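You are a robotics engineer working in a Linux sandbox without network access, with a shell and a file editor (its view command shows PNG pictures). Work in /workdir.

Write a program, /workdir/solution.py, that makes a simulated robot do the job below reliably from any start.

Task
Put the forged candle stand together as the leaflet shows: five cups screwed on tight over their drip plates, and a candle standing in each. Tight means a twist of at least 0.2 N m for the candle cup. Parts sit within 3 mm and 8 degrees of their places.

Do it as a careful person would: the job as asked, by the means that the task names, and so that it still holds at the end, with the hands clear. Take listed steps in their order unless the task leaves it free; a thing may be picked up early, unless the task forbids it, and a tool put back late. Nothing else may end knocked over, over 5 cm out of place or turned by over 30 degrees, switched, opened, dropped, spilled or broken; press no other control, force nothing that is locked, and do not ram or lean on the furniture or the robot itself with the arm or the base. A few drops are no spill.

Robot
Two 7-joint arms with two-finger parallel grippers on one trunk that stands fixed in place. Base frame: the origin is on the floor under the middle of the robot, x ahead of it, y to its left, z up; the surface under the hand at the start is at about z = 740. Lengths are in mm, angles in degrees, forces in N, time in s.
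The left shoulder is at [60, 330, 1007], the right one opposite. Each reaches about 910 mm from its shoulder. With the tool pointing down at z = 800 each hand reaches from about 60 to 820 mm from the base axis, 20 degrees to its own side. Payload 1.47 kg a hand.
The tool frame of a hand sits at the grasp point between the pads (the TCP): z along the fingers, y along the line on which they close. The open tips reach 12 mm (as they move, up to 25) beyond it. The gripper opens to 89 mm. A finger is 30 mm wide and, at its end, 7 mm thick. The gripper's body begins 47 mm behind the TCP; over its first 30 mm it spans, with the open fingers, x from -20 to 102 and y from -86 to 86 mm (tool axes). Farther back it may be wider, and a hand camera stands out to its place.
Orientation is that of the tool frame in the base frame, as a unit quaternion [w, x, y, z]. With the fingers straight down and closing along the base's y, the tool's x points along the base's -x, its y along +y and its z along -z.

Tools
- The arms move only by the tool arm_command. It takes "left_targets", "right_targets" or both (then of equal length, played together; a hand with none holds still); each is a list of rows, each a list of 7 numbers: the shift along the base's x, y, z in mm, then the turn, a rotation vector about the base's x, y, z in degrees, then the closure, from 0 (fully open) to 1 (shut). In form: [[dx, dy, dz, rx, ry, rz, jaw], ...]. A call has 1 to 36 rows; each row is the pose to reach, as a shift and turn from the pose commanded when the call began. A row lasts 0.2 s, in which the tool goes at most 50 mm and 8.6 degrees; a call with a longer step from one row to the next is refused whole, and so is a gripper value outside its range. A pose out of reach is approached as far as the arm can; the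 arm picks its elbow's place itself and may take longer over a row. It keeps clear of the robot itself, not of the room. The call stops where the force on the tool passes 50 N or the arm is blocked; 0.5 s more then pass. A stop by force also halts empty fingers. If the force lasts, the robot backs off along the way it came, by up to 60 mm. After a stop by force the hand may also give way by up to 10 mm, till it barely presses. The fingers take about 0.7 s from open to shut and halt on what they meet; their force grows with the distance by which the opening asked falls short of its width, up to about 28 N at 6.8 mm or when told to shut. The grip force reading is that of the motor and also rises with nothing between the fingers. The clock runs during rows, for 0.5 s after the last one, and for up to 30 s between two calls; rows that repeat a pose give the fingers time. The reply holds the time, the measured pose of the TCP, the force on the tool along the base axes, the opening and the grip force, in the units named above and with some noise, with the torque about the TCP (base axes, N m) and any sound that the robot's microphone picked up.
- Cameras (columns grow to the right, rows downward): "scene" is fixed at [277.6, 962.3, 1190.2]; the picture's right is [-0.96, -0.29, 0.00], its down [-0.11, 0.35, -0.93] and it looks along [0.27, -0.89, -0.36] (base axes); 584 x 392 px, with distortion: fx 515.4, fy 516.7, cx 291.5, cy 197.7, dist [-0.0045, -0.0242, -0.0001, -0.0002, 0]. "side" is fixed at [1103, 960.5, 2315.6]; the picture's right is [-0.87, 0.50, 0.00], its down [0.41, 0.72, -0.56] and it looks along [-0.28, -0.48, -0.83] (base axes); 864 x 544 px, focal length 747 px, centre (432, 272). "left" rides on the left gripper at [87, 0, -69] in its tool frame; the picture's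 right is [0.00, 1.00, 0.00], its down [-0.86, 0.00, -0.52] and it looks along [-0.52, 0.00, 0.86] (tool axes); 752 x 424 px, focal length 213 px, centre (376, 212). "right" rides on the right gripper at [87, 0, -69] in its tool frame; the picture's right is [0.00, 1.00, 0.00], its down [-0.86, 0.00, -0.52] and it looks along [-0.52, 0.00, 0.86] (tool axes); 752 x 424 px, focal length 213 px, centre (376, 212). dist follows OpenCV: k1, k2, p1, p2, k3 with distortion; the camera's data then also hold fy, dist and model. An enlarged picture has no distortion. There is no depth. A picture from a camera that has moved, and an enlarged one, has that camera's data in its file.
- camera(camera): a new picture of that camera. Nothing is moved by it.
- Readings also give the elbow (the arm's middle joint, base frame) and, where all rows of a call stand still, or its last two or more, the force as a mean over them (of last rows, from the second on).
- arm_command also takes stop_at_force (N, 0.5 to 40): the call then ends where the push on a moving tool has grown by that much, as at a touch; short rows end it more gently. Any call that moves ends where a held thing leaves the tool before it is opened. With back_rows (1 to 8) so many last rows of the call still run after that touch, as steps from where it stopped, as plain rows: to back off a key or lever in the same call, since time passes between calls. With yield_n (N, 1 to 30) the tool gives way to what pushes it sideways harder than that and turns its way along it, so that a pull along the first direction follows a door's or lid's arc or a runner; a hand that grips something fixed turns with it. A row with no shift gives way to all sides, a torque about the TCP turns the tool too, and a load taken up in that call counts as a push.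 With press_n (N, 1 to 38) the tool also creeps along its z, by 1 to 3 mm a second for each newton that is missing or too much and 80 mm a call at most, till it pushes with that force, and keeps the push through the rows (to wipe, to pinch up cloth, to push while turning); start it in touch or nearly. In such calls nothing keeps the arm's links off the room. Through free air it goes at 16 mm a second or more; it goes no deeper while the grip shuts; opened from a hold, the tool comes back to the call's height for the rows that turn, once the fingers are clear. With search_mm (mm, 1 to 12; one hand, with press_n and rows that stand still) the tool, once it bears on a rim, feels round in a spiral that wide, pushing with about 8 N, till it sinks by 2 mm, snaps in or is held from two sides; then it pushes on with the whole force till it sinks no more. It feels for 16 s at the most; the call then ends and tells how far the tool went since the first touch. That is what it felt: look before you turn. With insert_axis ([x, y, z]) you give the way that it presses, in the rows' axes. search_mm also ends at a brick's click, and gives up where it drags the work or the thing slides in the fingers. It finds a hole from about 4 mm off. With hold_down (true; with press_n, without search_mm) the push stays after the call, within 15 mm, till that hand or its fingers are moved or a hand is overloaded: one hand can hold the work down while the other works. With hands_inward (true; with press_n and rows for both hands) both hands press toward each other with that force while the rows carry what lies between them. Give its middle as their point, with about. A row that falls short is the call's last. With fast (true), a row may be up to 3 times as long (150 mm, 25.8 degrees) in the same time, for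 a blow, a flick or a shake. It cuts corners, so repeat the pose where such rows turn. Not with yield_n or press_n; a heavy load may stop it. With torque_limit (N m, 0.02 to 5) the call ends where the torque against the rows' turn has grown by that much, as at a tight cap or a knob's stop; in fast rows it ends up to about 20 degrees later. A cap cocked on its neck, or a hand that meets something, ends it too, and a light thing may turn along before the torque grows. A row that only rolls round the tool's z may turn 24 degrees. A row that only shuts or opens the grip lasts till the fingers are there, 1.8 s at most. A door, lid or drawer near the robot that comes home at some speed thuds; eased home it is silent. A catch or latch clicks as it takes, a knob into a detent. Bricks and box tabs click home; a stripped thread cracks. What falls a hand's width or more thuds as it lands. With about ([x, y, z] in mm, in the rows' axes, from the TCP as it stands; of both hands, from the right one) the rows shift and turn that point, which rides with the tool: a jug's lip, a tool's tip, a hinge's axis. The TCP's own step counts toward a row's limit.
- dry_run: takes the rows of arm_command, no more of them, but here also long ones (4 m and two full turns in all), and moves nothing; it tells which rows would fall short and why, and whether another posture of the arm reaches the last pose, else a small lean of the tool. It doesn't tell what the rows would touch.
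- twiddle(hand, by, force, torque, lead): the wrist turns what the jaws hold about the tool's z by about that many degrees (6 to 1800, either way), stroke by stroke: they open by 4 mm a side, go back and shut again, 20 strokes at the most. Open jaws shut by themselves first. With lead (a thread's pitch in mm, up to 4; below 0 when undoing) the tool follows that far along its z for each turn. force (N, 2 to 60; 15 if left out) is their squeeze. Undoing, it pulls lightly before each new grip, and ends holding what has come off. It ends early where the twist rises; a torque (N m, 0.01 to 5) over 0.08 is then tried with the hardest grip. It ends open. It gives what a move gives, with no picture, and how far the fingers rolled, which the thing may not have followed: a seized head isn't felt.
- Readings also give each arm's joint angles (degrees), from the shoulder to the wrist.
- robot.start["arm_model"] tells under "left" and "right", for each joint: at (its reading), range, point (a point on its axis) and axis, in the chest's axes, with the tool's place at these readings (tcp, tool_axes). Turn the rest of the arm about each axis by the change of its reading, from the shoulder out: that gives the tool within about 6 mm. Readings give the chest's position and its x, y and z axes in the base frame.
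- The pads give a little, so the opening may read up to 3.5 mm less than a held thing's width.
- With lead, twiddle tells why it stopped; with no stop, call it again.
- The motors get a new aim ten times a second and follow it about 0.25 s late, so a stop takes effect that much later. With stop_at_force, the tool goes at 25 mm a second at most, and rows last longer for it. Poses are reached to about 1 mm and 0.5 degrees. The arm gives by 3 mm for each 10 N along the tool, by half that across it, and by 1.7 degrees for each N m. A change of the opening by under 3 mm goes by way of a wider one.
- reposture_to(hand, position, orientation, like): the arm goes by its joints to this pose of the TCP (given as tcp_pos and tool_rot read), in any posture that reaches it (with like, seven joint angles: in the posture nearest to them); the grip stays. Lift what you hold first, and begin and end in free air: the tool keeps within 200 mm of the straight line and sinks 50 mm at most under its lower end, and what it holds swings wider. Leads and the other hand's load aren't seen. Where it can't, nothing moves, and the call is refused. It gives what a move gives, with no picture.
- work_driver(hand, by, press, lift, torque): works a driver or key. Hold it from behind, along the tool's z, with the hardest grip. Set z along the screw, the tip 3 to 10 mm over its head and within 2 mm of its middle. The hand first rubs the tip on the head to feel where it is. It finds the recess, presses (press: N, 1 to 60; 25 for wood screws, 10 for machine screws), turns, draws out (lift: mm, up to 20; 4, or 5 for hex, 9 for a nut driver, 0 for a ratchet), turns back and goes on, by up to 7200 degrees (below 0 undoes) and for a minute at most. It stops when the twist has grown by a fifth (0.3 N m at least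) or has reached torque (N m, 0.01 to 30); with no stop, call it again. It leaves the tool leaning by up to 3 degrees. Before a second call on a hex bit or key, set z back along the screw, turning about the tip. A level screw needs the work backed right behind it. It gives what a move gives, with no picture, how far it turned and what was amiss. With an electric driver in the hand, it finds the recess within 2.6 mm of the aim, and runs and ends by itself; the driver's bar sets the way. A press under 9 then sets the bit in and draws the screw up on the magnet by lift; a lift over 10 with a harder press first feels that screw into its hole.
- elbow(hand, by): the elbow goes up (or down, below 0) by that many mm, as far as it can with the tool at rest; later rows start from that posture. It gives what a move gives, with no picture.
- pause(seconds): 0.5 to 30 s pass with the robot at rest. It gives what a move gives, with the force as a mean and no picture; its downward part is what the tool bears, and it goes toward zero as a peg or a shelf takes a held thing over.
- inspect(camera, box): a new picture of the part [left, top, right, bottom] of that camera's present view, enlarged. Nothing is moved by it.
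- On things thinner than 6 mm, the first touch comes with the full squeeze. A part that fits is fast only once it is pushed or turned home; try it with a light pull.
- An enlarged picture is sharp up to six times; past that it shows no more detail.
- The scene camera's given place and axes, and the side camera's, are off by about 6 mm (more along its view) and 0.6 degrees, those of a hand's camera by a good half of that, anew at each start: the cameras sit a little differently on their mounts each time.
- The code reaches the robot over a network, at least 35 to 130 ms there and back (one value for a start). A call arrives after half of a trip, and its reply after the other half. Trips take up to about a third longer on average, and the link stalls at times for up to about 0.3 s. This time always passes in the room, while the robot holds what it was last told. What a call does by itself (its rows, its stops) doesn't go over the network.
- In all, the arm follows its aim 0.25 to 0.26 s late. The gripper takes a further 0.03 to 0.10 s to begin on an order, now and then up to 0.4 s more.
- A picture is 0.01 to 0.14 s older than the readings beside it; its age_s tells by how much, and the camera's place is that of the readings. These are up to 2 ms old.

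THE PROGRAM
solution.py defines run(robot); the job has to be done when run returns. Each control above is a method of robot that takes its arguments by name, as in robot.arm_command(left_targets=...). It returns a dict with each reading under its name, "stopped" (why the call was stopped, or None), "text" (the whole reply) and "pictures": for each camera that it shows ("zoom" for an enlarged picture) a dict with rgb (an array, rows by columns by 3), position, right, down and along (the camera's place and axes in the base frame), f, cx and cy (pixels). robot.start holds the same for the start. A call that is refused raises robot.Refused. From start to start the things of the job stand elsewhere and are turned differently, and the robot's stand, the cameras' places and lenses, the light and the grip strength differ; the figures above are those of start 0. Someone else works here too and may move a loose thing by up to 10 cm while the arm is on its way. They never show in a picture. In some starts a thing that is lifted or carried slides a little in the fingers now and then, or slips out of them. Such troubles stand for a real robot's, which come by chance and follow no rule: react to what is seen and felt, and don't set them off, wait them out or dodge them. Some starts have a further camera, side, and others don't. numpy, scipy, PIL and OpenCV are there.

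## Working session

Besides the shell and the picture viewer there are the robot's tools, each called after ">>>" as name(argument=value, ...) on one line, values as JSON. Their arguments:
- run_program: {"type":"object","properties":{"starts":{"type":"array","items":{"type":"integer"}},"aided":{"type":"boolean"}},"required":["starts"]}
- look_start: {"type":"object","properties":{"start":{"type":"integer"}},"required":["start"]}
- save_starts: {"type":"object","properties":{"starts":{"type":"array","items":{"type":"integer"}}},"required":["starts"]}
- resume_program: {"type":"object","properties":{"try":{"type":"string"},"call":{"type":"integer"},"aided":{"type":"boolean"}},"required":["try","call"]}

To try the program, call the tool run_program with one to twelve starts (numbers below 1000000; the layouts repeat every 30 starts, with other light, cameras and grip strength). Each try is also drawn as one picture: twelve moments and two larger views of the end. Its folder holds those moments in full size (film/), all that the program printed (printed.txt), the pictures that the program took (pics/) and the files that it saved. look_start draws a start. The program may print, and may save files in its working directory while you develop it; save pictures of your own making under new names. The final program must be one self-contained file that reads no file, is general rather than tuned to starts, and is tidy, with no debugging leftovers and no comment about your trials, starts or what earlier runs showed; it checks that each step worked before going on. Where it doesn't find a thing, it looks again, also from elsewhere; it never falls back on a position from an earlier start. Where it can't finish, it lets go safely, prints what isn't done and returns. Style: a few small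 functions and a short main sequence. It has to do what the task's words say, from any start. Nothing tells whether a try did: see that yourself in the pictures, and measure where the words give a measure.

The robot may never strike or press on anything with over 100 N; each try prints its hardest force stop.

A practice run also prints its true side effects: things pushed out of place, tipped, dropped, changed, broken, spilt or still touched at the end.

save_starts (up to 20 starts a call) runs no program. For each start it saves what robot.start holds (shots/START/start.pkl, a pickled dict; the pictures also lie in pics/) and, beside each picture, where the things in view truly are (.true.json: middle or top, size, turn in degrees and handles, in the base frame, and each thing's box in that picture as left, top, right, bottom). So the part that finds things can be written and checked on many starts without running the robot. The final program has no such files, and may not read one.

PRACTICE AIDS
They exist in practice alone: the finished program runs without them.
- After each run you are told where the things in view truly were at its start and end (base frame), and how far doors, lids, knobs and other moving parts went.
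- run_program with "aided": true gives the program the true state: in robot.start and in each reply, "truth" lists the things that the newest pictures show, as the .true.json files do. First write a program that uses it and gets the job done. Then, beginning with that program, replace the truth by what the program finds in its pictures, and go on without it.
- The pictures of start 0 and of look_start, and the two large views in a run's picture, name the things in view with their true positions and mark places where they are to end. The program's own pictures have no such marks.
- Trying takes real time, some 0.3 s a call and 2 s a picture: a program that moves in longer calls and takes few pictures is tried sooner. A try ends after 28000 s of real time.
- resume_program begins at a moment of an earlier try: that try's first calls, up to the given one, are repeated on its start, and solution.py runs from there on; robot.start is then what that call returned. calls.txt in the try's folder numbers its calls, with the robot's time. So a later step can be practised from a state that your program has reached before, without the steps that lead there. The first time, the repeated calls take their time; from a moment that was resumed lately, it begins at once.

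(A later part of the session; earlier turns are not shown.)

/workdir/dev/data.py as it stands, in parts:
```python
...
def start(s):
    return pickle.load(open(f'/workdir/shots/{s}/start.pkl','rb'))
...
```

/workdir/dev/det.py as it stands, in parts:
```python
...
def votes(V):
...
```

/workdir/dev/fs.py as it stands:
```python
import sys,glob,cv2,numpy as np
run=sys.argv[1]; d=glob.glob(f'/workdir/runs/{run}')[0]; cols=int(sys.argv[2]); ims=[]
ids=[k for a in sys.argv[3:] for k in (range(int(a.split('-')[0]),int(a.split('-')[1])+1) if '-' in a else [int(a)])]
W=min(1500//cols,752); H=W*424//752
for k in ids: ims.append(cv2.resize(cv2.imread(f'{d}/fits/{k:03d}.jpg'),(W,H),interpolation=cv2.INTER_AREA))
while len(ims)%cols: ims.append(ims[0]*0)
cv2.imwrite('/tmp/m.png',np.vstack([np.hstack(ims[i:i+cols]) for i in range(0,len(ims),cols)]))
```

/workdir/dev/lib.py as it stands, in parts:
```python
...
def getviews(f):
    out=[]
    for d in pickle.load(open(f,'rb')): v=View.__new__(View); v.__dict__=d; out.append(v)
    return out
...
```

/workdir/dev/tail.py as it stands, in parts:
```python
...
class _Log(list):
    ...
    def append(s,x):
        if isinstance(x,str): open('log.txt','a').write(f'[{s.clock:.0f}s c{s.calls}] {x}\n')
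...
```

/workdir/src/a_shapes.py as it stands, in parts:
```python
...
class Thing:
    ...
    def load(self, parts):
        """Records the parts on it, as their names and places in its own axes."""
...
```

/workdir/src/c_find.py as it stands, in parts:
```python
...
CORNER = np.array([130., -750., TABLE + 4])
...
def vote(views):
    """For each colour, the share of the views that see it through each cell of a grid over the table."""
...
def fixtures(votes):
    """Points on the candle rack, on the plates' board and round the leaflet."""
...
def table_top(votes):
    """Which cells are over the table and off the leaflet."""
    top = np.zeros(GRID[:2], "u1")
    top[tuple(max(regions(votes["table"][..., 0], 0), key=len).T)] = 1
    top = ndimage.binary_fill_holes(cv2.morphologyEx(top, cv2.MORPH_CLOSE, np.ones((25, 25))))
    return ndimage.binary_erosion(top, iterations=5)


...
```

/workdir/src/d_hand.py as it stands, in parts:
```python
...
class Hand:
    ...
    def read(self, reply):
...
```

```bash
cd /workdir && python3 dev/sum.py 027 | cut -c1-230 | grep -v "row 1 steps" | head -70
```

```text
## 027_start7 [566s c300] end cpu 67 rss 284
   [224s c102] lower long arm: entry 115 end 40.3 left 91.2 miss [-0.6 -0.4 91.2 -0.1 0.1 -0.2] F [-4. -0.1 -0.6]
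   [230s c108] lower long arm: entry 115 end 39.8 left 91.5 miss [-0.2 -0.7 91.5 0.2 -0.2 0.1] F [-0.1 0.7 -3.6]
   [236s c114] lower long arm: entry 115 end 39.1 left 90.6 miss [ 0.4 0.4 90.6 -0.2 0.2 0.1] F [-1.3 0.2 -3.8]
   [243s c120] lower long arm: entry 115 end 39.3 left 88.4 miss [-0.9 0.1 88.4 0. 0.3 -0.3] F [-3.3 1.7 -2. ]
   [547s c279] NOTE right hand out of reach, approached as far as the arm can: row 3 (row 3: joint 7 at its end (1 is at the shoulder); short by 5.0 mm and 3.0 degrees)
   [550s c282] NOTE right hand out of reach, approached as far as the arm can: row 2 (row 2: the arm would meet the robot's body; short by 11.0 mm and 4.0 degrees)
   [551s c283] NOTE right hand out of reach, approached as far as the arm can: row 3 (row 3: the arm would meet the robot's body; short by 14.0 mm and 0.0 degrees)
   [553s c285] NOTE right hand out of reach, approached as far as the arm can: row 2 (row 2: joint 7 at its end (1 is at the shoulder); short by 18.0 mm and 7.0 degrees)
   [554s c286] NOTE right hand out of reach, approached as far as the arm can: row 1 (row 1: the arm would meet the robot's body; short by 10.0 mm and 0.0 degrees)
   [556s c288] NOTE right hand out of reach, approached as far as the arm can: row 2 (row 2: joint 7 at its end (1 is at the shoulder); short by 19.0 mm and 7.0 degrees)
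   [556s c289] NOTE right hand out of reach, approached as far as the arm can: row 1 (row 1: the arm would meet the robot's body; short by 14.0 mm and 0.0 degrees)
   [558s c291] NOTE right hand out of reach, approached as far as the arm can: row 2 (row 2: the arm would meet the robot's body; short by 19.0 mm and 7.0 degrees)
   low: look_ 1.12#5foot sight 0.77#28shor check 0.63#29shor line_ 0.62#34spin confi 0.66#31shor turns 1097
## 027_start8 [1246s c473] end cpu 100 rss 284
   [267s c122] lower long arm: entry 115 end 44.0 left 95.9 miss [ 1. -0.9 95.9 0.1 0.1 -0.3] F [ 0.5 0.2 -2.1]
   [429s c221] lower plate: entry 10 end -2.0 left 5.5 miss [-1.5 -0.1 5.5 0.1 -0.2 -0. ] F [0.9 0.3 1.8]
   [434s c227] lower plate: entry 10 end -2.0 left 6.3 miss [ 1. -0.1 6.3 -0.2 -0.1 0.2] F [-0.7 0.1 1. ]
   low: look_ 1.08#0 sight 0.68#25shor check 0.67#15long line_ 0.57#36plat confi 0.66#29shor turns 1157 1116 1105 1125 1141
## 027_start9 [903s c390] end cpu 96 rss 342
   [81s c37] TROUBLE the post is not where it was
   [244s c105] TROUBLE the foot is not where it was
   [405s c175] TROUBLE the foot is not where it was
   [569s c245] TROUBLE the foot is not where it was
   [730s c315] TROUBLE the foot is not where it was
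   [893s c385] TROUBLE the foot is not where it was
   low: look_ 0.20#0 sight 0.15#1foot turns
## 027_start10 [1206s c447] end cpu 94 rss 279
   [254s c96] lower long arm: entry 115 end 41.7 left 90.7 miss [-0. -1.1 90.7 0.1 0.3 0.1] F [-0.4 0.4 -2.5]
   [262s c102] lower long arm: entry 115 end 41.6 left 44.8 miss [-1.2 -0.8 44.8 0. 0.1 -0.1] F [-4.5 -0.5 -1.5]
   [837s c308] lower cup: entry 8.5 end -2.0 left 9.0 miss [-2.4 -1. 9. -0.1 0. -0.1] F [-0.5 0.7 -0.1]
   low: look_ 1.26#0 sight 0.78#20shor check 0.65#21shor line_ 0.58#26spin confi 0.69#15long turns 1233 1105 1088 1095 1105
## 027_start11 [529s c276] end cpu 64 rss 284
   [318s c172] lower plate: entry 10 end -2.0 left 5.3 miss [ 0.4 0.6 5.3 0.1 -0.2 -0. ] F [-0.3 -0.3 0. ]
   [391s c226] lower plate: entry 10 end -2.0 left 8.1 miss [ 0.9 0.6 8.1 -0.1 0.1 -0.2] F [-1. 0.1 0.3]
   [507s c253] NOTE right hand out of reach, approached as far as the arm can: row 8 (row 8: joint 7 at its end (1 is at the shoulder); short by 1.0 mm and 3.0 degrees)
   [510s c255] NOTE right hand out of reach, approached as far as the arm can: row 2 (row 2: joint 7 at its end (1 is at the shoulder); short by 7.0 mm and 4.0 degrees)
   [513s c258] NOTE right hand out of reach, approached as far as the arm can: row 2 (row 2: the arm would meet the robot's body; short by 8.0 mm and 3.0 degrees)
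   [516s c261] NOTE right hand out of reach, approached as far as the arm can: row 2 (row 2: the arm would meet the robot's body; short by 18.0 mm and 7.0 degrees)
   [517s c262] NOTE right hand out of reach, approached as far as the arm can: row 1 (row 1: the arm would meet the robot's body; short by 7.0 mm and 0.0 degrees)
   [519s c264] NOTE right hand out of reach, approached as far as the arm can: row 2 (row 2: the arm would meet the robot's body; short by 18.0 mm and 7.0 degrees)
   [520s c265] NOTE right hand out of reach, approached as far as the arm can: row 1 (row 1: the arm would meet the robot's body; short by 13.0 mm and 0.0 degrees)
   [522s c267] NOTE right hand out of reach, approached as far as the arm can: row 2 (row 2: the arm would meet the robot's body; short by 19.0 mm and 7.0 degrees)
   low: look_ 1.22#3foot sight 0.77#10long check 0.67#19shor line_ 0.66#28plat confi 0.65#13long turns 1060? 1
## 027_start12 [1306s c511] end cpu 129 rss 296
   [305s c140] lower short arm: entry 73 end 5.4 left 8.2 miss [ 1.2 -2.3 8.2 -0.6 -0.7 0. ] F [ 6. -3.6 1.5]
   [806s c307] TROUBLE the cup left the fingers
   [1248s c471] lower candle: entry 21.5 end -2.0 left 16.9 miss [ 0.6 0.7 16.9 0. 0.1 -0. ] F [-1. -0.6 0. ]
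   low: look_ 1.11#7foot sight 0.75#12long check 0.63#21shor line_ 0.56#28spin confi 0.70#23shor turns 1224 1096 1126 1141? 11 1066
## 027_start13 [1467s c587] end cpu 538 rss 385
   [78s c37] found 15 of 20 lacking {'plate': 5} lowest candle [579 294 745] 0 0.93; candle [558 404 745] 0 0.93
   [154s c70] found 15 of 20 lacking {'plate': 5} lowest candle [579 292 746] 1 0.98*; candle [558 404 746] 0 1.20*
   [446s c203] TROUBLE no plate in sight
   [509s c238] found 10 of 15 lacking {'plate': 5} lowest candle [558 403 746] 1 0.95*; candle [580 294 745] 0 0.94
   [591s c268] found 10 of 15 lacking {'plate': 5} lowest candle [579 293 745] 0 1.01*; candle [538 513 747] 1 1.03*; candle [549 458 747] 1 1.07*
   [591s c268] TROUBLE no plate in sight
   [678s c301] found 10 of 15 lacking {'plate': 5} lowest candle [536 513 745] 0 0.93; candle [547 459 745] 0 0.95
   [759s c331] found 10 of 15 lacking {'plate': 5} lowest candle [579 294 746] 0 1.00*; candle [538 513 746] 2 1.02*; candle [558 404 746] 0 1.20*
   [759s c331] TROUBLE no plate in sight
   [846s c364] found 10 of 15 lacking {'plate': 5} lowest candle [536 514 747] 1 0.94*; candle [559 405 747] 1 0.97*; candle [568 347 746] 1 1.04*
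   [926s c394] found 10 of 15 lacking {'plate': 5} lowest candle [579 293 746] 1 1.02*; candle [549 459 747] 1 1.05*; candle [558 405 746] 1 1.19*
   [926s c394] TROUBLE no plate in sight
   [1015s c427] found 10 of 15 lacking {'plate': 5} lowest candle [536 513 745] 0 0.91; candle [558 404 745] 0 0.92
   [1091s c457] found 10 of 15 lacking {'plate': 5} lowest candle [536 514 746] 1 0.91*; candle [579 293 746] 1 1.01*; candle [558 404 746] 0 1.19*
   [1091s c457] TROUBLE no plate in sight
   [1178s c490] found 10 of 15 lacking {'plate': 5} lowest candle [558 403 746] 0 0.94*; candle [568 348 746] 1 1.04*
   [1259s c520] found 10 of 15 lacking {'plate': 5} lowest candle [580 293 746] 0 0.98*; candle [548 458 746] 1 1.11*; candle [558 405 746] 1 1.20*
   [1259s c520] TROUBLE no plate in sight
   [1347s c553] found 10 of 15 lacking {'plate': 5} lowest candle [547 458 745] 0 0.94; candle [558 404 745] 0 0.95
   [1429s c583] found 10 of 15 lacking {'plate': 5} lowest candle [579 293 745] 1 1.00*; candle [558 405 746] 1 1.19*
```

```bash
cd /workdir && for s in 7 11; do grep -n -B9 -m1 TROUBLE runs/027_start$s/log.txt | cut -c1-260; tail -2 runs/027_start$s/moves.txt | cut -c1-250; done
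```

```text
115-[466s c270]   fit#58 line_up 0.72 at [384.  -17.3 740. ] moved [-1.6 -0.7  0.   0.   0.   0. ]
116-[466s c270]   fit#59 line_up 0.79 at [383.5 -17.9 740. ] moved [-0.5 -0.6  0.   0.   0.   0. ]
117-[470s c273] lower cup: entry 8.5 end -2.0 left 3.8 miss [ 0.6  0.2  3.8  0.2 -0.2  0.1] F [-1.   0.7  1.3]
118-[540s c274] twiddle  | fingers rolled: 1097.0 | strokes: 8 | stopped: the twist at the wrist rose to the torque asked for z 971.8
119-[544s c278]   fit#60 confirm 0.84 at [384.3 -17.1 931.4] moved [-1.3 -0.5 -0.1  0.   0.   0. ]
120-[544s c278] confirm cup: score 0.84 off [-1.3 -0.5 -0.1  0.   0.   0. ]
121-[544s c278] mount cup cpu 66
122-[544s c278] take cup right [ 488.7 -298.8  778.7] yaw 0 tilt 0
123-[547s c279] NOTE right hand out of reach, approached as far as the arm can: row 3 (row 3: joint 7 at its end (1 is at the shoulder); short by 5.0 mm and 3.0 degrees)
124:[547s c279] TROUBLE the right hand refused: row 1 steps farther than a row can; nothing moved
[564s c298] right n=3 [ 0.   0.  40.   0.   0.   0.   0.3] -> [371.2, -42.6, 1087.9] w=60.8 F=[0.5, 0.3, 0.1] T=[-0.03, 0.02, 0.0] q=[-102  -96   25   99   86  156  175] right hand out of reach, approached as far as the arm can: row 1 (row 1: the arm
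[566s c300] right n=22 [ -50.6 -389.   -20.2   -0.4    0.2 -155.9    0.3] -> [371.2, -42.6, 1087.9] w=60.8 F=[0.2, -0.1, 0.4] T=[0.01, 0.01, 0.0] q=[-102  -96   25   99   86  156  175] right hand out of reach, approached as far as the arm can: row 2 
107-[419s c248] lower cup: entry 8.5 end -2.0 left 3.4 miss [ 0.3  0.4  3.4 -0.3 -0.2 -0.4] F [-1.3  0.6  0.9]
108-[489s c249] twiddle  | fingers rolled: 1060.0 | strokes: 8 | stopped: it turns too hard, or the strokes slip, at about 0.29 N m z 971.5
109-[502s c250] twiddle  | fingers rolled: 1.0 | strokes: 2 | stopped: the twist at the wrist rose to the torque asked for z 971.5
110-[507s c253] NOTE right hand out of reach, approached as far as the arm can: row 8 (row 8: joint 7 at its end (1 is at the shoulder); short by 1.0 mm and 3.0 degrees)
111-[507s c254]   fit#54 confirm 0.93 at [386.3 -41.8 931.9] moved [0.1 0.4 0.4 0.  0.  0. ]
112-[507s c254] confirm cup: score 0.93 off [0.1 0.4 0.4 0.  0.  0. ]
113-[507s c254] mount cup cpu 62
114-[507s c254] take cup right [ 529.6 -332.3  778.7] yaw 0 tilt 0
115-[510s c255] NOTE right hand out of reach, approached as far as the arm can: row 2 (row 2: joint 7 at its end (1 is at the shoulder); short by 7.0 mm and 4.0 degrees)
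116:[510s c255] TROUBLE the right hand refused: row 1 steps farther than a row can; nothing moved
[528s c274] right n=3 [ 0.   0.  40.   0.   0.   0.   0.3] -> [368.1, -55.6, 1104.0] w=58.7 F=[-0.3, 0.2, 0.3] T=[-0.02, 0.04, 0.02] q=[-102  -94   25   97   82  155  176] right hand out of reach, approached as far as the arm can: row 1 (row 1: the a
[529s c276] right n=22 [ -49.8 -380.   -31.9   -0.3   -0.2 -153.5    0.3] -> [368.1, -55.6, 1104.0] w=58.7 F=[0.3, -0.5, 0.2] T=[0.01, 0.03, -0.01] q=[-102  -94   25   97   82  155  176] right hand out of reach, approached as far as the arm can: row 
```

```bash
cd /workdir && grep -E "c2(6[0-9]|7[0-9]|8[0-3])\]" runs/027_start7/moves.txt | sed -E 's/ w=.*q=/ q=/' | cut -c1-200 | tail -14; echo; grep -E "c2(4[0-9]|5[0-6])\]" runs/027_start11/moves.txt | sed -E 's/ w=.*q=/ q=/' | cut -c1-200 | tail -9; python3 -c "
import pickle; d=pickle.load(open('shots/0/start.pkl','rb'))
for s in ('left','right'): print([ (j['range']) for j in d['arm_model'][s]['joints']] if 'joints' in d['arm_model'][s] else d['arm_model'][s])" | cut -c1-600
```

```text
[460s c266] right n=2 [ -0.2  -0.1 -40.    0.    0.   -0.    0.5] -> [394.0, -247.1, 779.2] q=[-71  -7  88 154  15  27 -11] 
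[462s c267] right n=1 [0. 0. 0. 0. 0. 0. 1.] -> [394.2, -247.6, 779.2] q=[-71  -7  87 154  14  27 -11] 
[463s c268] right n=3 [ 0.1  0.  35.7 -0.3  0.1 -0.1  1. ] -> [394.6, -248.1, 814.3] q=[-50 -16  67 153  25  37 -19] 
[466s c269] right n=13 [ -7.7 231.5 192.    0.2   0.1  32.6   1. ] -> [385.0, -14.9, 1006.4] q=[-39 -22  74 115  22  73 -21] 
[468s c271] right n=1 [ -1.6  -1.8 -16.   -0.1  -0.2  -0.2   1. ] -> [385.1, -17.9, 990.4] q=[-39 -22  74 117  22  70 -21] 
[469s c272] right n=1 [-0.2  0.1 -9.  -0.   0.  -0.   1. ] -> [384.5, -18.0, 980.4] q=[-39 -21  75 119  22  68 -21] 
[470s c273] right n=1 [  0.    0.1 -13.2   0.    0.1  -0.    1. ] -> [385.2, -17.4, 973.6] q=[-40 -21  76 119  22  67 -20] stopped in row 1 (right hand): the force on the tool changed by as much as wa
[541s c275] right n=1 [0.  0.  0.  0.  0.  0.  0.3] -> [384.7, -17.6, 971.4] q=[-48 -37  78 118  37  75 169] 
[542s c276] right n=3 [ 0.  -0.2 40.   0.   0.   0.   0.3] -> [384.8, -18.9, 1011.3] q=[-49 -39  73 113  38  82 168] 
[544s c277] right n=6 [-20.5   1.9  -2.3  -0.3   0.1 -26.2   0.3] -> [363.7, -15.4, 1009.2] q=[-65 -79  59 112  66 113 175] 
[547s c279] right n=22 [ 105.7 -237.3    9.6   -0.1    0.1 -151.2    0.3] -> [371.5, -34.4, 1018.6] q=[ -95 -106   31  110   89  150  175] right hand out of reach, approached as far as the arm can: ro
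[548s c280] right n=3 [ 0.   0.  40.   0.   0.   0.   0.3] -> [372.3, -34.5, 1059.5] q=[-94 -98  32 103  84 148 175] 
[550s c282] right n=22 [ -49.2 -381.8    1.     0.3    0.1 -153.     0.3] -> [372.0, -42.7, 1059.0] q=[-102 -102   25  104   88  156  175] right hand out of reach, approached as far as the arm can: ro
[551s c283] right n=3 [ 0.   0.  40.   0.   0.   0.   0.3] -> [371.1, -42.7, 1085.7] q=[-102  -96   25   99   86  155  175] right hand out of reach, approached as far as the arm can: row 3 (row 3: the

[416s c244] right n=14 [-260.5  -25.1  192.1    0.3    0.2   11.1    1. ] -> [386.9, -42.7, 1006.5] q=[-30 -20  64 118  19  72 -15] 
[417s c246] right n=1 [ -1.6  -0.7 -15.8   0.1  -0.3   0.    1. ] -> [386.7, -44.2, 991.3] q=[-30 -20  63 121  20  69 -16] 
[418s c247] right n=1 [-0.7  0.3 -9.1 -0.1 -0.   0.   1. ] -> [385.0, -43.8, 982.1] q=[-30 -20  64 122  20  67 -16] 
[419s c248] right n=1 [ -0.2   0.2 -13.6  -0.1  -0.    0.    1. ] -> [384.6, -42.8, 973.7] q=[-30 -19  65 123  19  66 -14] stopped in row 1 (right hand): the force on the tool changed by as much as wa
[502s c251] right n=1 [0.  0.  0.  0.  0.  0.  0.3] -> [386.2, -42.1, 971.5] q=[-40 -27  72 122  27  70 164] 
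[504s c252] right n=3 [ 0.2  0.2 40.   0.   0.   0.   0.3] -> [386.8, -42.4, 1012.1] q=[-39 -27  68 117  26  76 164] 
[507s c253] right n=9 [-22.9   5.6  -2.3   0.1  -0.3 -51.1   0.3] -> [363.7, -36.6, 1009.0] q=[ -98 -111   27  112   92  154  176] right hand out of reach, approached as far as the arm can: row 8 (row
[510s c255] right n=22 [ 150.9 -270.4    9.3   -0.1    0.1 -151.2    0.3] -> [367.7, -43.0, 1017.5] q=[ -97 -108   29  111   88  153  175] right hand out of reach, approached as far as the arm can: ro
[511s c256] right n=3 [ 0.   0.  40.   0.   0.   0.   0.3] -> [367.8, -43.9, 1058.3] q=[ -97 -100   29  104   84  151  174] 
{'at': [39.38, -14.17, -14.07, 122.9, -3.61, 70.9, -153.1], 'range': [[-175.0, 175.0], [-116.0, 118.0], [-175.0, 175.0], [-3.0, 181.0], [-175.0, 175.0], [-95.0, 178.0], [-175.0, 175.0]], 'point': [[60.0, 330.0, 0.0], [60.0, 330.0, 0.0], [4.6, 375.5, 284.1], [50.8, 354.0, 296.6], [364.2, 200.5, 257.5], [364.2, 200.5, 257.5], [432.0, 166.1, 160.5]], 'axis': [[0.0, 0.0, -1.0], [0.6345, 0.773, 0.0], [0.1892, -0.1553, -0.9696], [0.4333, 0.8993, -0.0595], [-0.8426, 0.4276, 0.3273], [0.4525, 0.8917, 0.0001], [0.0, -0.0001, 1.0]], 'slides': [False, False, False, False, False, False, False], 'tcp': [43
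{'at': [81.61, -30.51, -48.06, 120.91, -22.52, 81.26, -138.55], 'range': [[-175.0, 175.0], [-116.0, 118.0], [-175.0, 175.0], [-3.0, 181.0], [-175.0, 175.0], [-95.0, 178.0], [-175.0, 175.0]], 'point': [[60.0, -330.0, 0.0], [60.0, -330.0, 0.0], [38.3, -477.2, 252.4], [81.3, -453.0, 270.2], [363.0, -244.1, 289.2], [363.0, -244.1, 289.2], [420.1, -193.9, 192.2]], 'axis': [[0.0, 0.0, 1.0], [-0.9893, 0.1459, 0.0], [-0.0741, -0.5023, 0.8615], [-0.5677, 0.7315, 0.3777], [0.7415, 0.6536, -0.1514], [-0.6614, 0.7501, -0.0009], [0.001, -0.0003, -1.0]], 'slides': [False, False, False, False, False, False, 
```

```bash
cd /workdir && cut -c1-200 runs/027_start9/log.txt | head -24; python3 dev/fs.py 027_start9 2 0 1 2 3
```

```text
[0s c0] free_hands  cpu 1
[69s c35] stand 0.85
[81s c37]   fit#0 look_down_post 0.20 at [744.  -38.5 740. ] moved [ 5.9 -4.6  0.   0.   0.   0. ]
[81s c37]   turned 0.16 yaw -74.8
[81s c37] TROUBLE the post is not where it was
[81s c37] free_hands  cpu 16
[143s c70] stand 0.05
[198s c100] stand 0.03
[198s c100] bring_foot_in  cpu 30
[198s c100] take foot left [738.1 -25.7 859.6] yaw -90 tilt 55
[244s c105]   fit#1 sight 0.15 at [739.4 -30.3 740. ] moved [1.3 3.6 0.  0.  0.  0. ]
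[244s c105] TROUBLE the foot is not where it was
[244s c105] free_hands  cpu 32
[303s c140] stand 0.04
[360s c170] stand 0.03
[360s c170] bring_foot_in  cpu 46
[360s c170] take foot left [738.1 -25.7 859.6] yaw -90 tilt 55
[405s c175]   fit#2 sight 0.16 at [739.4 -31.8 740. ] moved [1.3 2.  0.  0.  0.  0. ]
[405s c175] TROUBLE the foot is not where it was
[405s c175] free_hands  cpu 48
[467s c210] stand 0.04
[523s c240] stand 0.03
[523s c240] bring_foot_in  cpu 62
[523s c240] take foot left [738.1 -25.7 859.6] yaw -90 tilt 55
```

View /tmp/m.png

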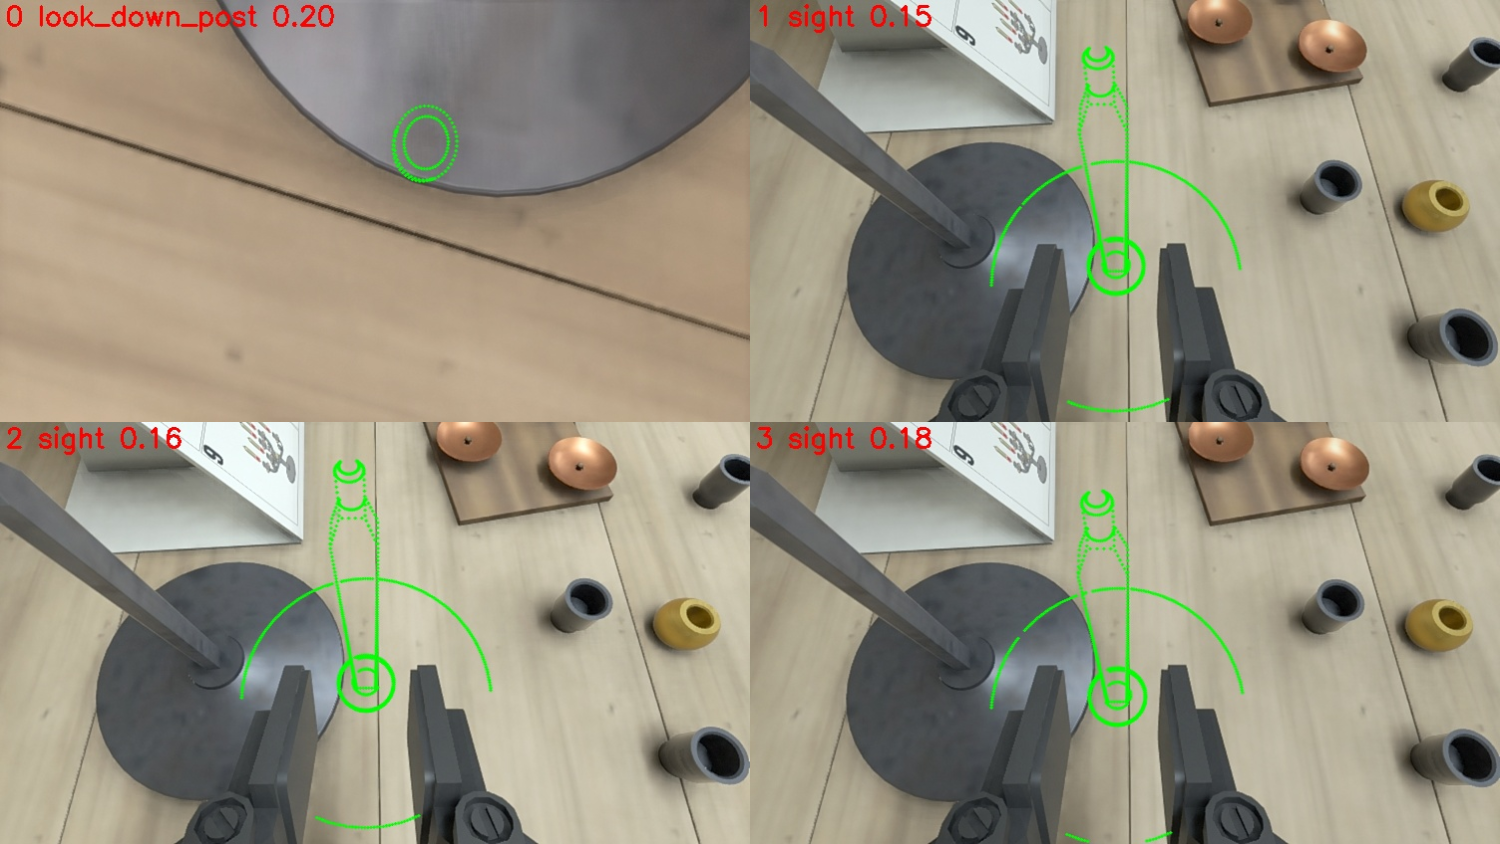

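```bash
cd /workdir && cat > dev/vv.py <<'E'
"""draw the colour votes of saved views: RUN:CALL ..."""
exec(open('/workdir/dev/lib.py').read())
COL=dict(table=(200,180,140),iron=(60,70,140),wax=(255,255,150),brown=(120,70,30),copper=(255,100,30),brass=(200,200,0),white=(255,255,255),dark=(0,0,0))
ims=[]
for a in sys.argv[1:]:
    run,c=a.split(':'); V=getviews(f'/workdir/runs/{run}/views_{c}.pkl'); votes=vote(V); top=table_top(votes); fx=fixtures(votes)
    for lev in (0,2):
        im=sum(votes[k][...,lev,None]*np.array(COL[k]) for k in COL).astype('u1').copy()
        im[top&~ndimage.binary_erosion(top)]=(0,255,0)
        ij=np.round((fx[:,:2]-CORNER[:2])/3).astype(int).clip(0,(339,529)); im[ij[:,0][::7],ij[:,1][::7]]=(255,0,255)
        ims.append(cv2.resize(im[::-1,::-1],None,fx=1.45,fy=1.45,interpolation=cv2.INTER_NEAREST))
cv2.imwrite('/tmp/m.png',np.vstack([np.hstack(ims[i:i+2]) for i in range(0,len(ims),2)])[...,::-1])
E
ls runs/027_start9/views* runs/027_start13/views* | head -30 | tr '\n' ' '; python3 dev/vv.py 027_start9:70 027_start13:35
```

```text
runs/027_start13/views_238.pkl runs/027_start13/views_268.pkl runs/027_start13/views_301.pkl runs/027_start13/views_331.pkl runs/027_start13/views_35.pkl runs/027_start13/views_364.pkl runs/027_start13/views_394.pkl runs/027_start13/views_427.pkl runs/027_start13/views_457.pkl runs/027_start13/views_490.pkl runs/027_start13/views_520.pkl runs/027_start13/views_553.pkl runs/027_start13/views_583.pkl runs/027_start13/views_68.pkl runs/027_start9/views_100.pkl runs/027_start9/views_140.pkl runs/027_start9/views_170.pkl runs/027_start9/views_210.pkl runs/027_start9/views_240.pkl runs/027_start9/views_280.pkl runs/027_start9/views_310.pkl runs/027_start9/views_35.pkl runs/027_start9/views_350.pkl runs/027_start9/views_380.pkl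 runs/027_start9/views_70.pkl 
```

View /tmp/m.png

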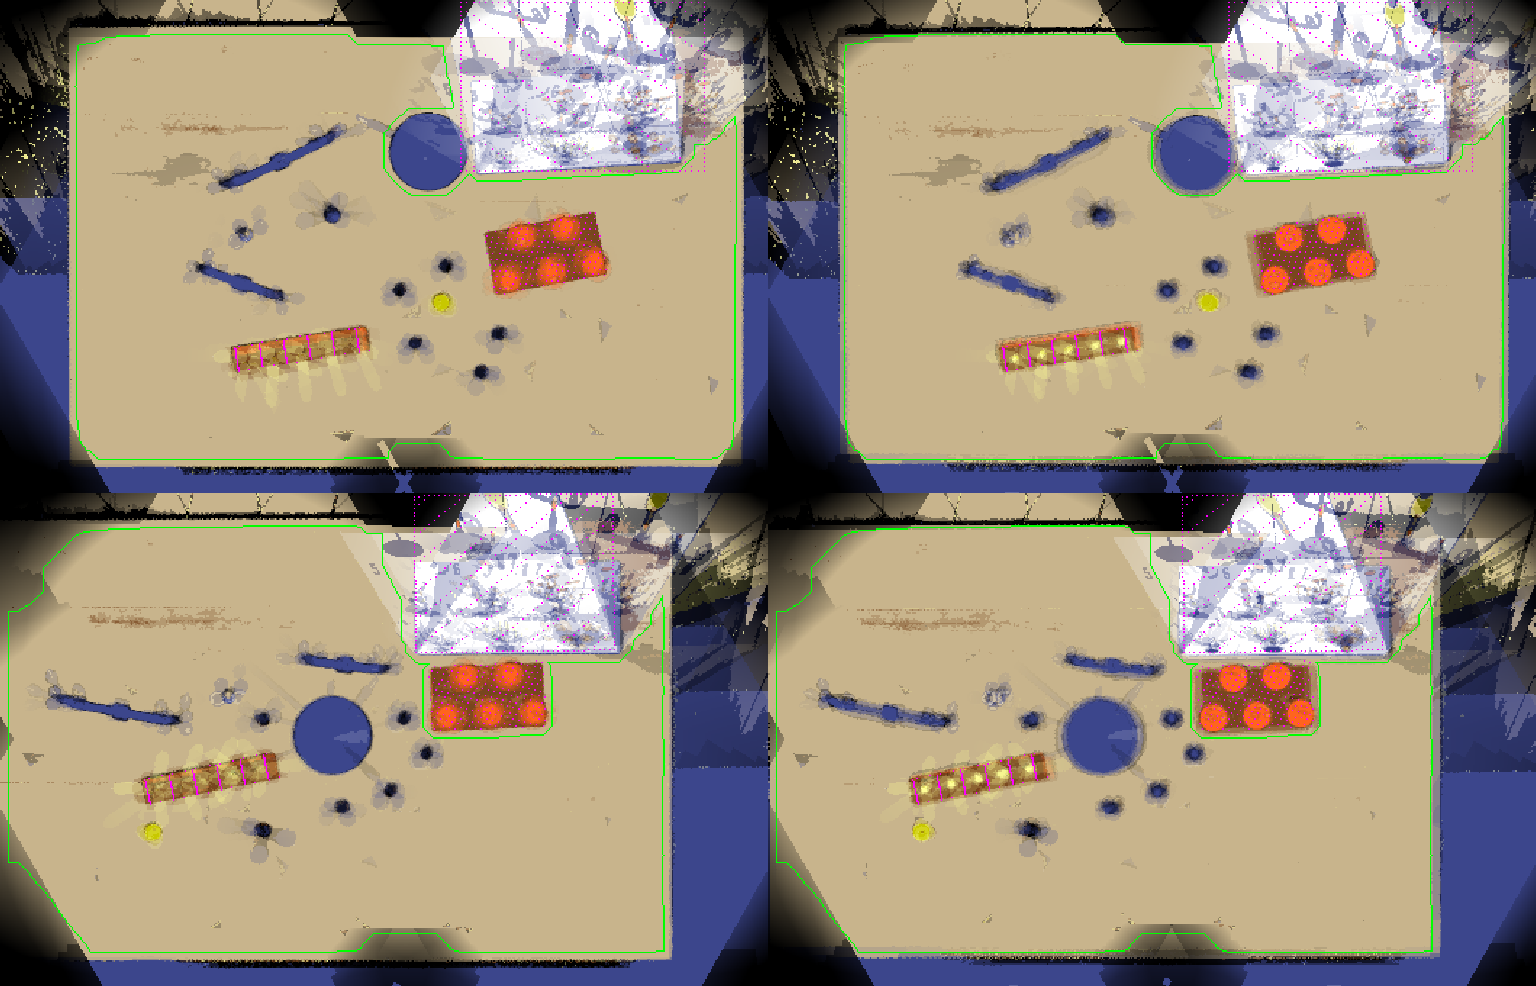

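```bash
cd /workdir && grep -A32 "take long arm" runs/027_start7/log.txt | cut -c1-150 | head -34; grep -E "c(9[89]|10[0-9]|12[0-9])\]" runs/027_start7/moves.txt | sed -E 's/ q=.*\] / /' | cut -c1-190 | head -18
```

```text
[184s c80] take long arm left [822.6 388.4 803.1] yaw 45 tilt 25
[194s c83]   fit#10 sight 0.85 at [826.3 262.5 740. ] moved [ 1.2 -1.   0.   0.   0.   0.2]
[204s c90]   fit#11 sight 0.84 at [794.2 264.5 740. ] moved [0.4 0.3 0.  0.  0.  0.2]
[204s c90] take long arm left [795.2 262.1 770.3] yaw -68 tilt 15
[210s c93]   fit#12 sight 0.79 at [793.8 265.2 740. ] moved [-0.4  0.7  0.   0.   0.  -0.4]
[220s c99]   fit#13 check_hold 0.86 at [377.8 -14.  967.5] moved [-0.6  0.2 -1.   0.4  1.8  0.4]
[220s c99]   fit#14 line_up 1.42 at [385.1 -17.  740. ] moved [-0.5 -0.4  0.   0.   0.   0. ]
[224s c102] lower long arm: entry 115 end 40.3 left 91.2 miss [-0.6 -0.4 91.2 -0.1  0.1 -0.2] F [-4.  -0.1 -0.6]
[226s c105]   fit#15 check_hold 0.88 at [378.1 -15.2 967.6] moved [ 0.2 -0.1 -0.2  0.   0.4  0.1]
[226s c105]   fit#16 line_up 1.51 at [385.1 -17.  740. ] moved [-0.5 -0.4  0.   0.   0.   0. ]
[230s c108] lower long arm: entry 115 end 39.8 left 91.5 miss [-0.2 -0.7 91.5  0.2 -0.2  0.1] F [-0.1  0.7 -3.6]
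[232s c111]   fit#17 check_hold 0.91 at [377.1 -14.  966.4] moved [-0.4  0.2 -0.8  0.2  0.2 -0. ]
[232s c111]   fit#18 line_up 1.35 at [385.3 -16.8 740. ] moved [-0.3 -0.2  0.   0.   0.   0. ]
[236s c114] lower long arm: entry 115 end 39.1 left 90.6 miss [ 0.4  0.4 90.6 -0.2  0.2  0.1] F [-1.3  0.2 -3.8]
[238s c117]   fit#19 check_hold 0.90 at [378.1 -14.  968.9] moved [-0.  -0.   0.6  0.5  0.9  0.2]
[238s c117]   fit#20 line_up 1.60 at [385.4 -16.8 740. ] moved [-0.2 -0.2  0.   0.   0.   0. ]
[243s c120] lower long arm: entry 115 end 39.3 left 88.4 miss [-0.9  0.1 88.4  0.   0.3 -0.3] F [-3.3  1.7 -2. ]
[245s c123]   fit#21 check_hold 0.89 at [377.1 -13.3 968.1] moved [-0.1  0.  -0.1 -0.1  0.1 -0.1]
[245s c123]   fit#22 line_up 1.55 at [385.3 -16.7 740. ] moved [-0.3 -0.1  0.   0.   0.   0. ]
[251s c126] lower long arm: entry 115 end 39.1 left 38.7 miss [ 0.3 -0.4 38.7 -0.1  0.1  0.1] F [-2.7  0.6 -3.9]
[256s c130]   fit#23 confirm 0.74 at [385.3 -17.  826.2] moved [-0.3 -0.4  0.2 -0.2  0.3  0.9]
[256s c130] confirm long arm: score 0.74 off [-0.3 -0.4  0.2 -0.2  0.3  0.9]
[256s c130] mount collar cpu 43
[256s c130] take collar left [609.7 189.5 767.2] yaw -15 tilt 0
[262s c133]   fit#24 sight 0.90 at [609.9 189.6 740. ] moved [0.2 0.1 0.  0.  0.  0. ]
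[271s c139]   fit#25 check_hold 1.20 at [384.  -15.9 971.6] moved [-1.2  1.5 -1.2  0.6  0.4 -0. ]
[271s c139]   fit#26 line_up 0.81 at [385.5 -16.9 740. ] moved [-0.1 -0.3  0.   0.   0.   0. ]
[277s c142] lower collar: entry 99 end 28.7 left 27.1 miss [-1.4  0.  27.1 -0.1  0.2  0.1] F [-2.   2.8  0.5]
[281s c146]   fit#27 confirm 1.01 at [384.6 -15.8 840.5] moved [-1.   0.8 -1.5  0.   0.   0. ]
[281s c146] confirm collar: score 1.01 off [-1.   0.8 -1.5  0.   0.   0. ]
[281s c146] mount short arm cpu 46
[281s c146] take short arm left [658.3 373.7 767.1] yaw -61 tilt 0
[289s c150]   fit#28 sight 0.77 at [658.9 374.  740. ] moved [ 0.6  0.4  0.   0.   0.  -0.1]
[300s c156]   fit#29 check_hold 0.63 at [384.7 -20.5 969.8] moved [-0.3 -2.   1.4 -0.5  0.1 -0.5]
[220s c98] left n=18 [-414.7 -279.2  192.9   -0.1    0.1   56.3    1. ] -> [380.9, -14.8, 999.4] w=29.8 F=[0.0, -0.8, -3.5] T=[-0.04, -0.04, -0.01] 
[221s c100] left n=1 [  6.3  -2.1 -13.9  -0.5  -1.7  -0.4   1. ] -> [387.6, -17.8, 985.2] w=29.8 F=[0.0, -0.8, -3.2] T=[0.05, -0.01, 0.01] 
[222s c101] left n=1 [-0.1  0.1 -9.1  0.   0.   0.1  1. ] -> [388.2, -17.8, 975.8] w=29.8 F=[-0.6, 0.2, -4.1] T=[0.02, 0.0, 0.03] 
[224s c102] left n=3 [ -0.3   0.1 -77.7   0.    0.    0.1   1. ] -> [386.7, -17.9, 949.1] w=29.8 F=[-4.0, -0.1, -0.6] T=[0.04, 0.15, -0.01] stopped in row 2 (left hand): the force on the too
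[225s c103] left n=3 [ 0.6  0.4 43.8  0.1 -0.1  0.2  1. ] -> [388.9, -16.7, 991.5] w=29.8 F=[-0.4, 0.6, -4.1] T=[-0.05, -0.02, 0.0] 
[226s c104] left n=1 [-7.9  2.   7.2 -0.   0.  -0.1  1. ] -> [380.0, -15.4, 999.1] w=29.8 F=[0.3, 0.5, -3.3] T=[-0.04, 0.03, 0.01] 
[227s c106] left n=1 [  6.9  -1.9 -15.   -0.2  -0.3  -0.1   1. ] -> [386.6, -17.5, 984.2] w=29.8 F=[-0.1, 0.0, -3.7] T=[-0.02, -0.02, 0.02] 
[228s c107] left n=1 [ 0.1  0.1 -8.9 -0.   0.1 -0.1  1. ] -> [386.9, -17.2, 975.1] w=29.8 F=[-0.9, -1.2, -3.3] T=[-0.05, 0.01, -0.02] 
[230s c108] left n=3 [ -0.    0.  -78.   -0.    0.1  -0.1   1. ] -> [386.6, -17.9, 949.0] w=29.8 F=[-0.1, 0.7, -3.6] T=[0.0, -0.01, 0.03] stopped in row 2 (left hand): the force on the tool 
[232s c109] left n=3 [ 0.2  0.7 43.5 -0.2  0.2 -0.1  1. ] -> [386.4, -17.2, 992.7] w=29.8 F=[1.4, 0.4, -3.5] T=[-0.01, 0.0, 0.01] 
[243s c120] left n=3 [ -0.1   0.2 -79.    0.   -0.    0.1   1. ] -> [386.5, -17.2, 946.6] w=29.8 F=[-3.3, 1.7, -2.0] T=[0.08, 0.15, 0.01] stopped in row 2 (left hand): the force on the tool 
[244s c121] left n=4 [ 0.9 -0.1 46.6 -0.  -0.3  0.3  1. ] -> [388.3, -16.7, 994.7] w=29.8 F=[0.8, 0.4, -4.0] T=[0.01, 0.0, 0.02] 
[245s c122] left n=1 [-9.3  2.4  5.9  0.  -0.   0.1  1. ] -> [378.6, -13.5, 1000.1] w=29.8 F=[0.3, 0.2, -3.5] T=[0.02, -0.02, -0.02] 
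[247s c124] left n=1 [  7.6  -2.5 -14.9   0.1  -0.    0.    1. ] -> [385.9, -16.6, 985.3] w=29.8 F=[0.0, -0.2, -3.7] T=[-0.02, 0.0, 0.0] 
[247s c125] left n=1 [ 0.1 -0.1 -9.2  0.   0.  -0.   1. ] -> [386.5, -16.6, 976.0] w=29.8 F=[0.3, -0.2, -3.4] T=[-0.02, -0.02, -0.02] 
[251s c126] left n=3 [ -0.1  -0.1 -78.9   0.    0.   -0.    1. ] -> [386.4, -17.3, 896.5] w=29.8 F=[-2.7, 0.6, -3.9] T=[-0.03, 0.02, 0.01] 
[252s c127] left n=1 [0.  0.  0.  0.  0.  0.  0.5] -> [386.9, -17.4, 896.3] w=45.8 F=[0.3, 0.2, -0.6] T=[-0.02, 0.0, -0.01] 
[253s c128] left n=3 [-12.3   2.5  37.6  -0.1   0.1   0.1   0.5] -> [374.4, -15.3, 934.5] w=45.9 F=[-0.2, 1.6, -0.3] T=[-0.01, 0.04, 0.01] 
```

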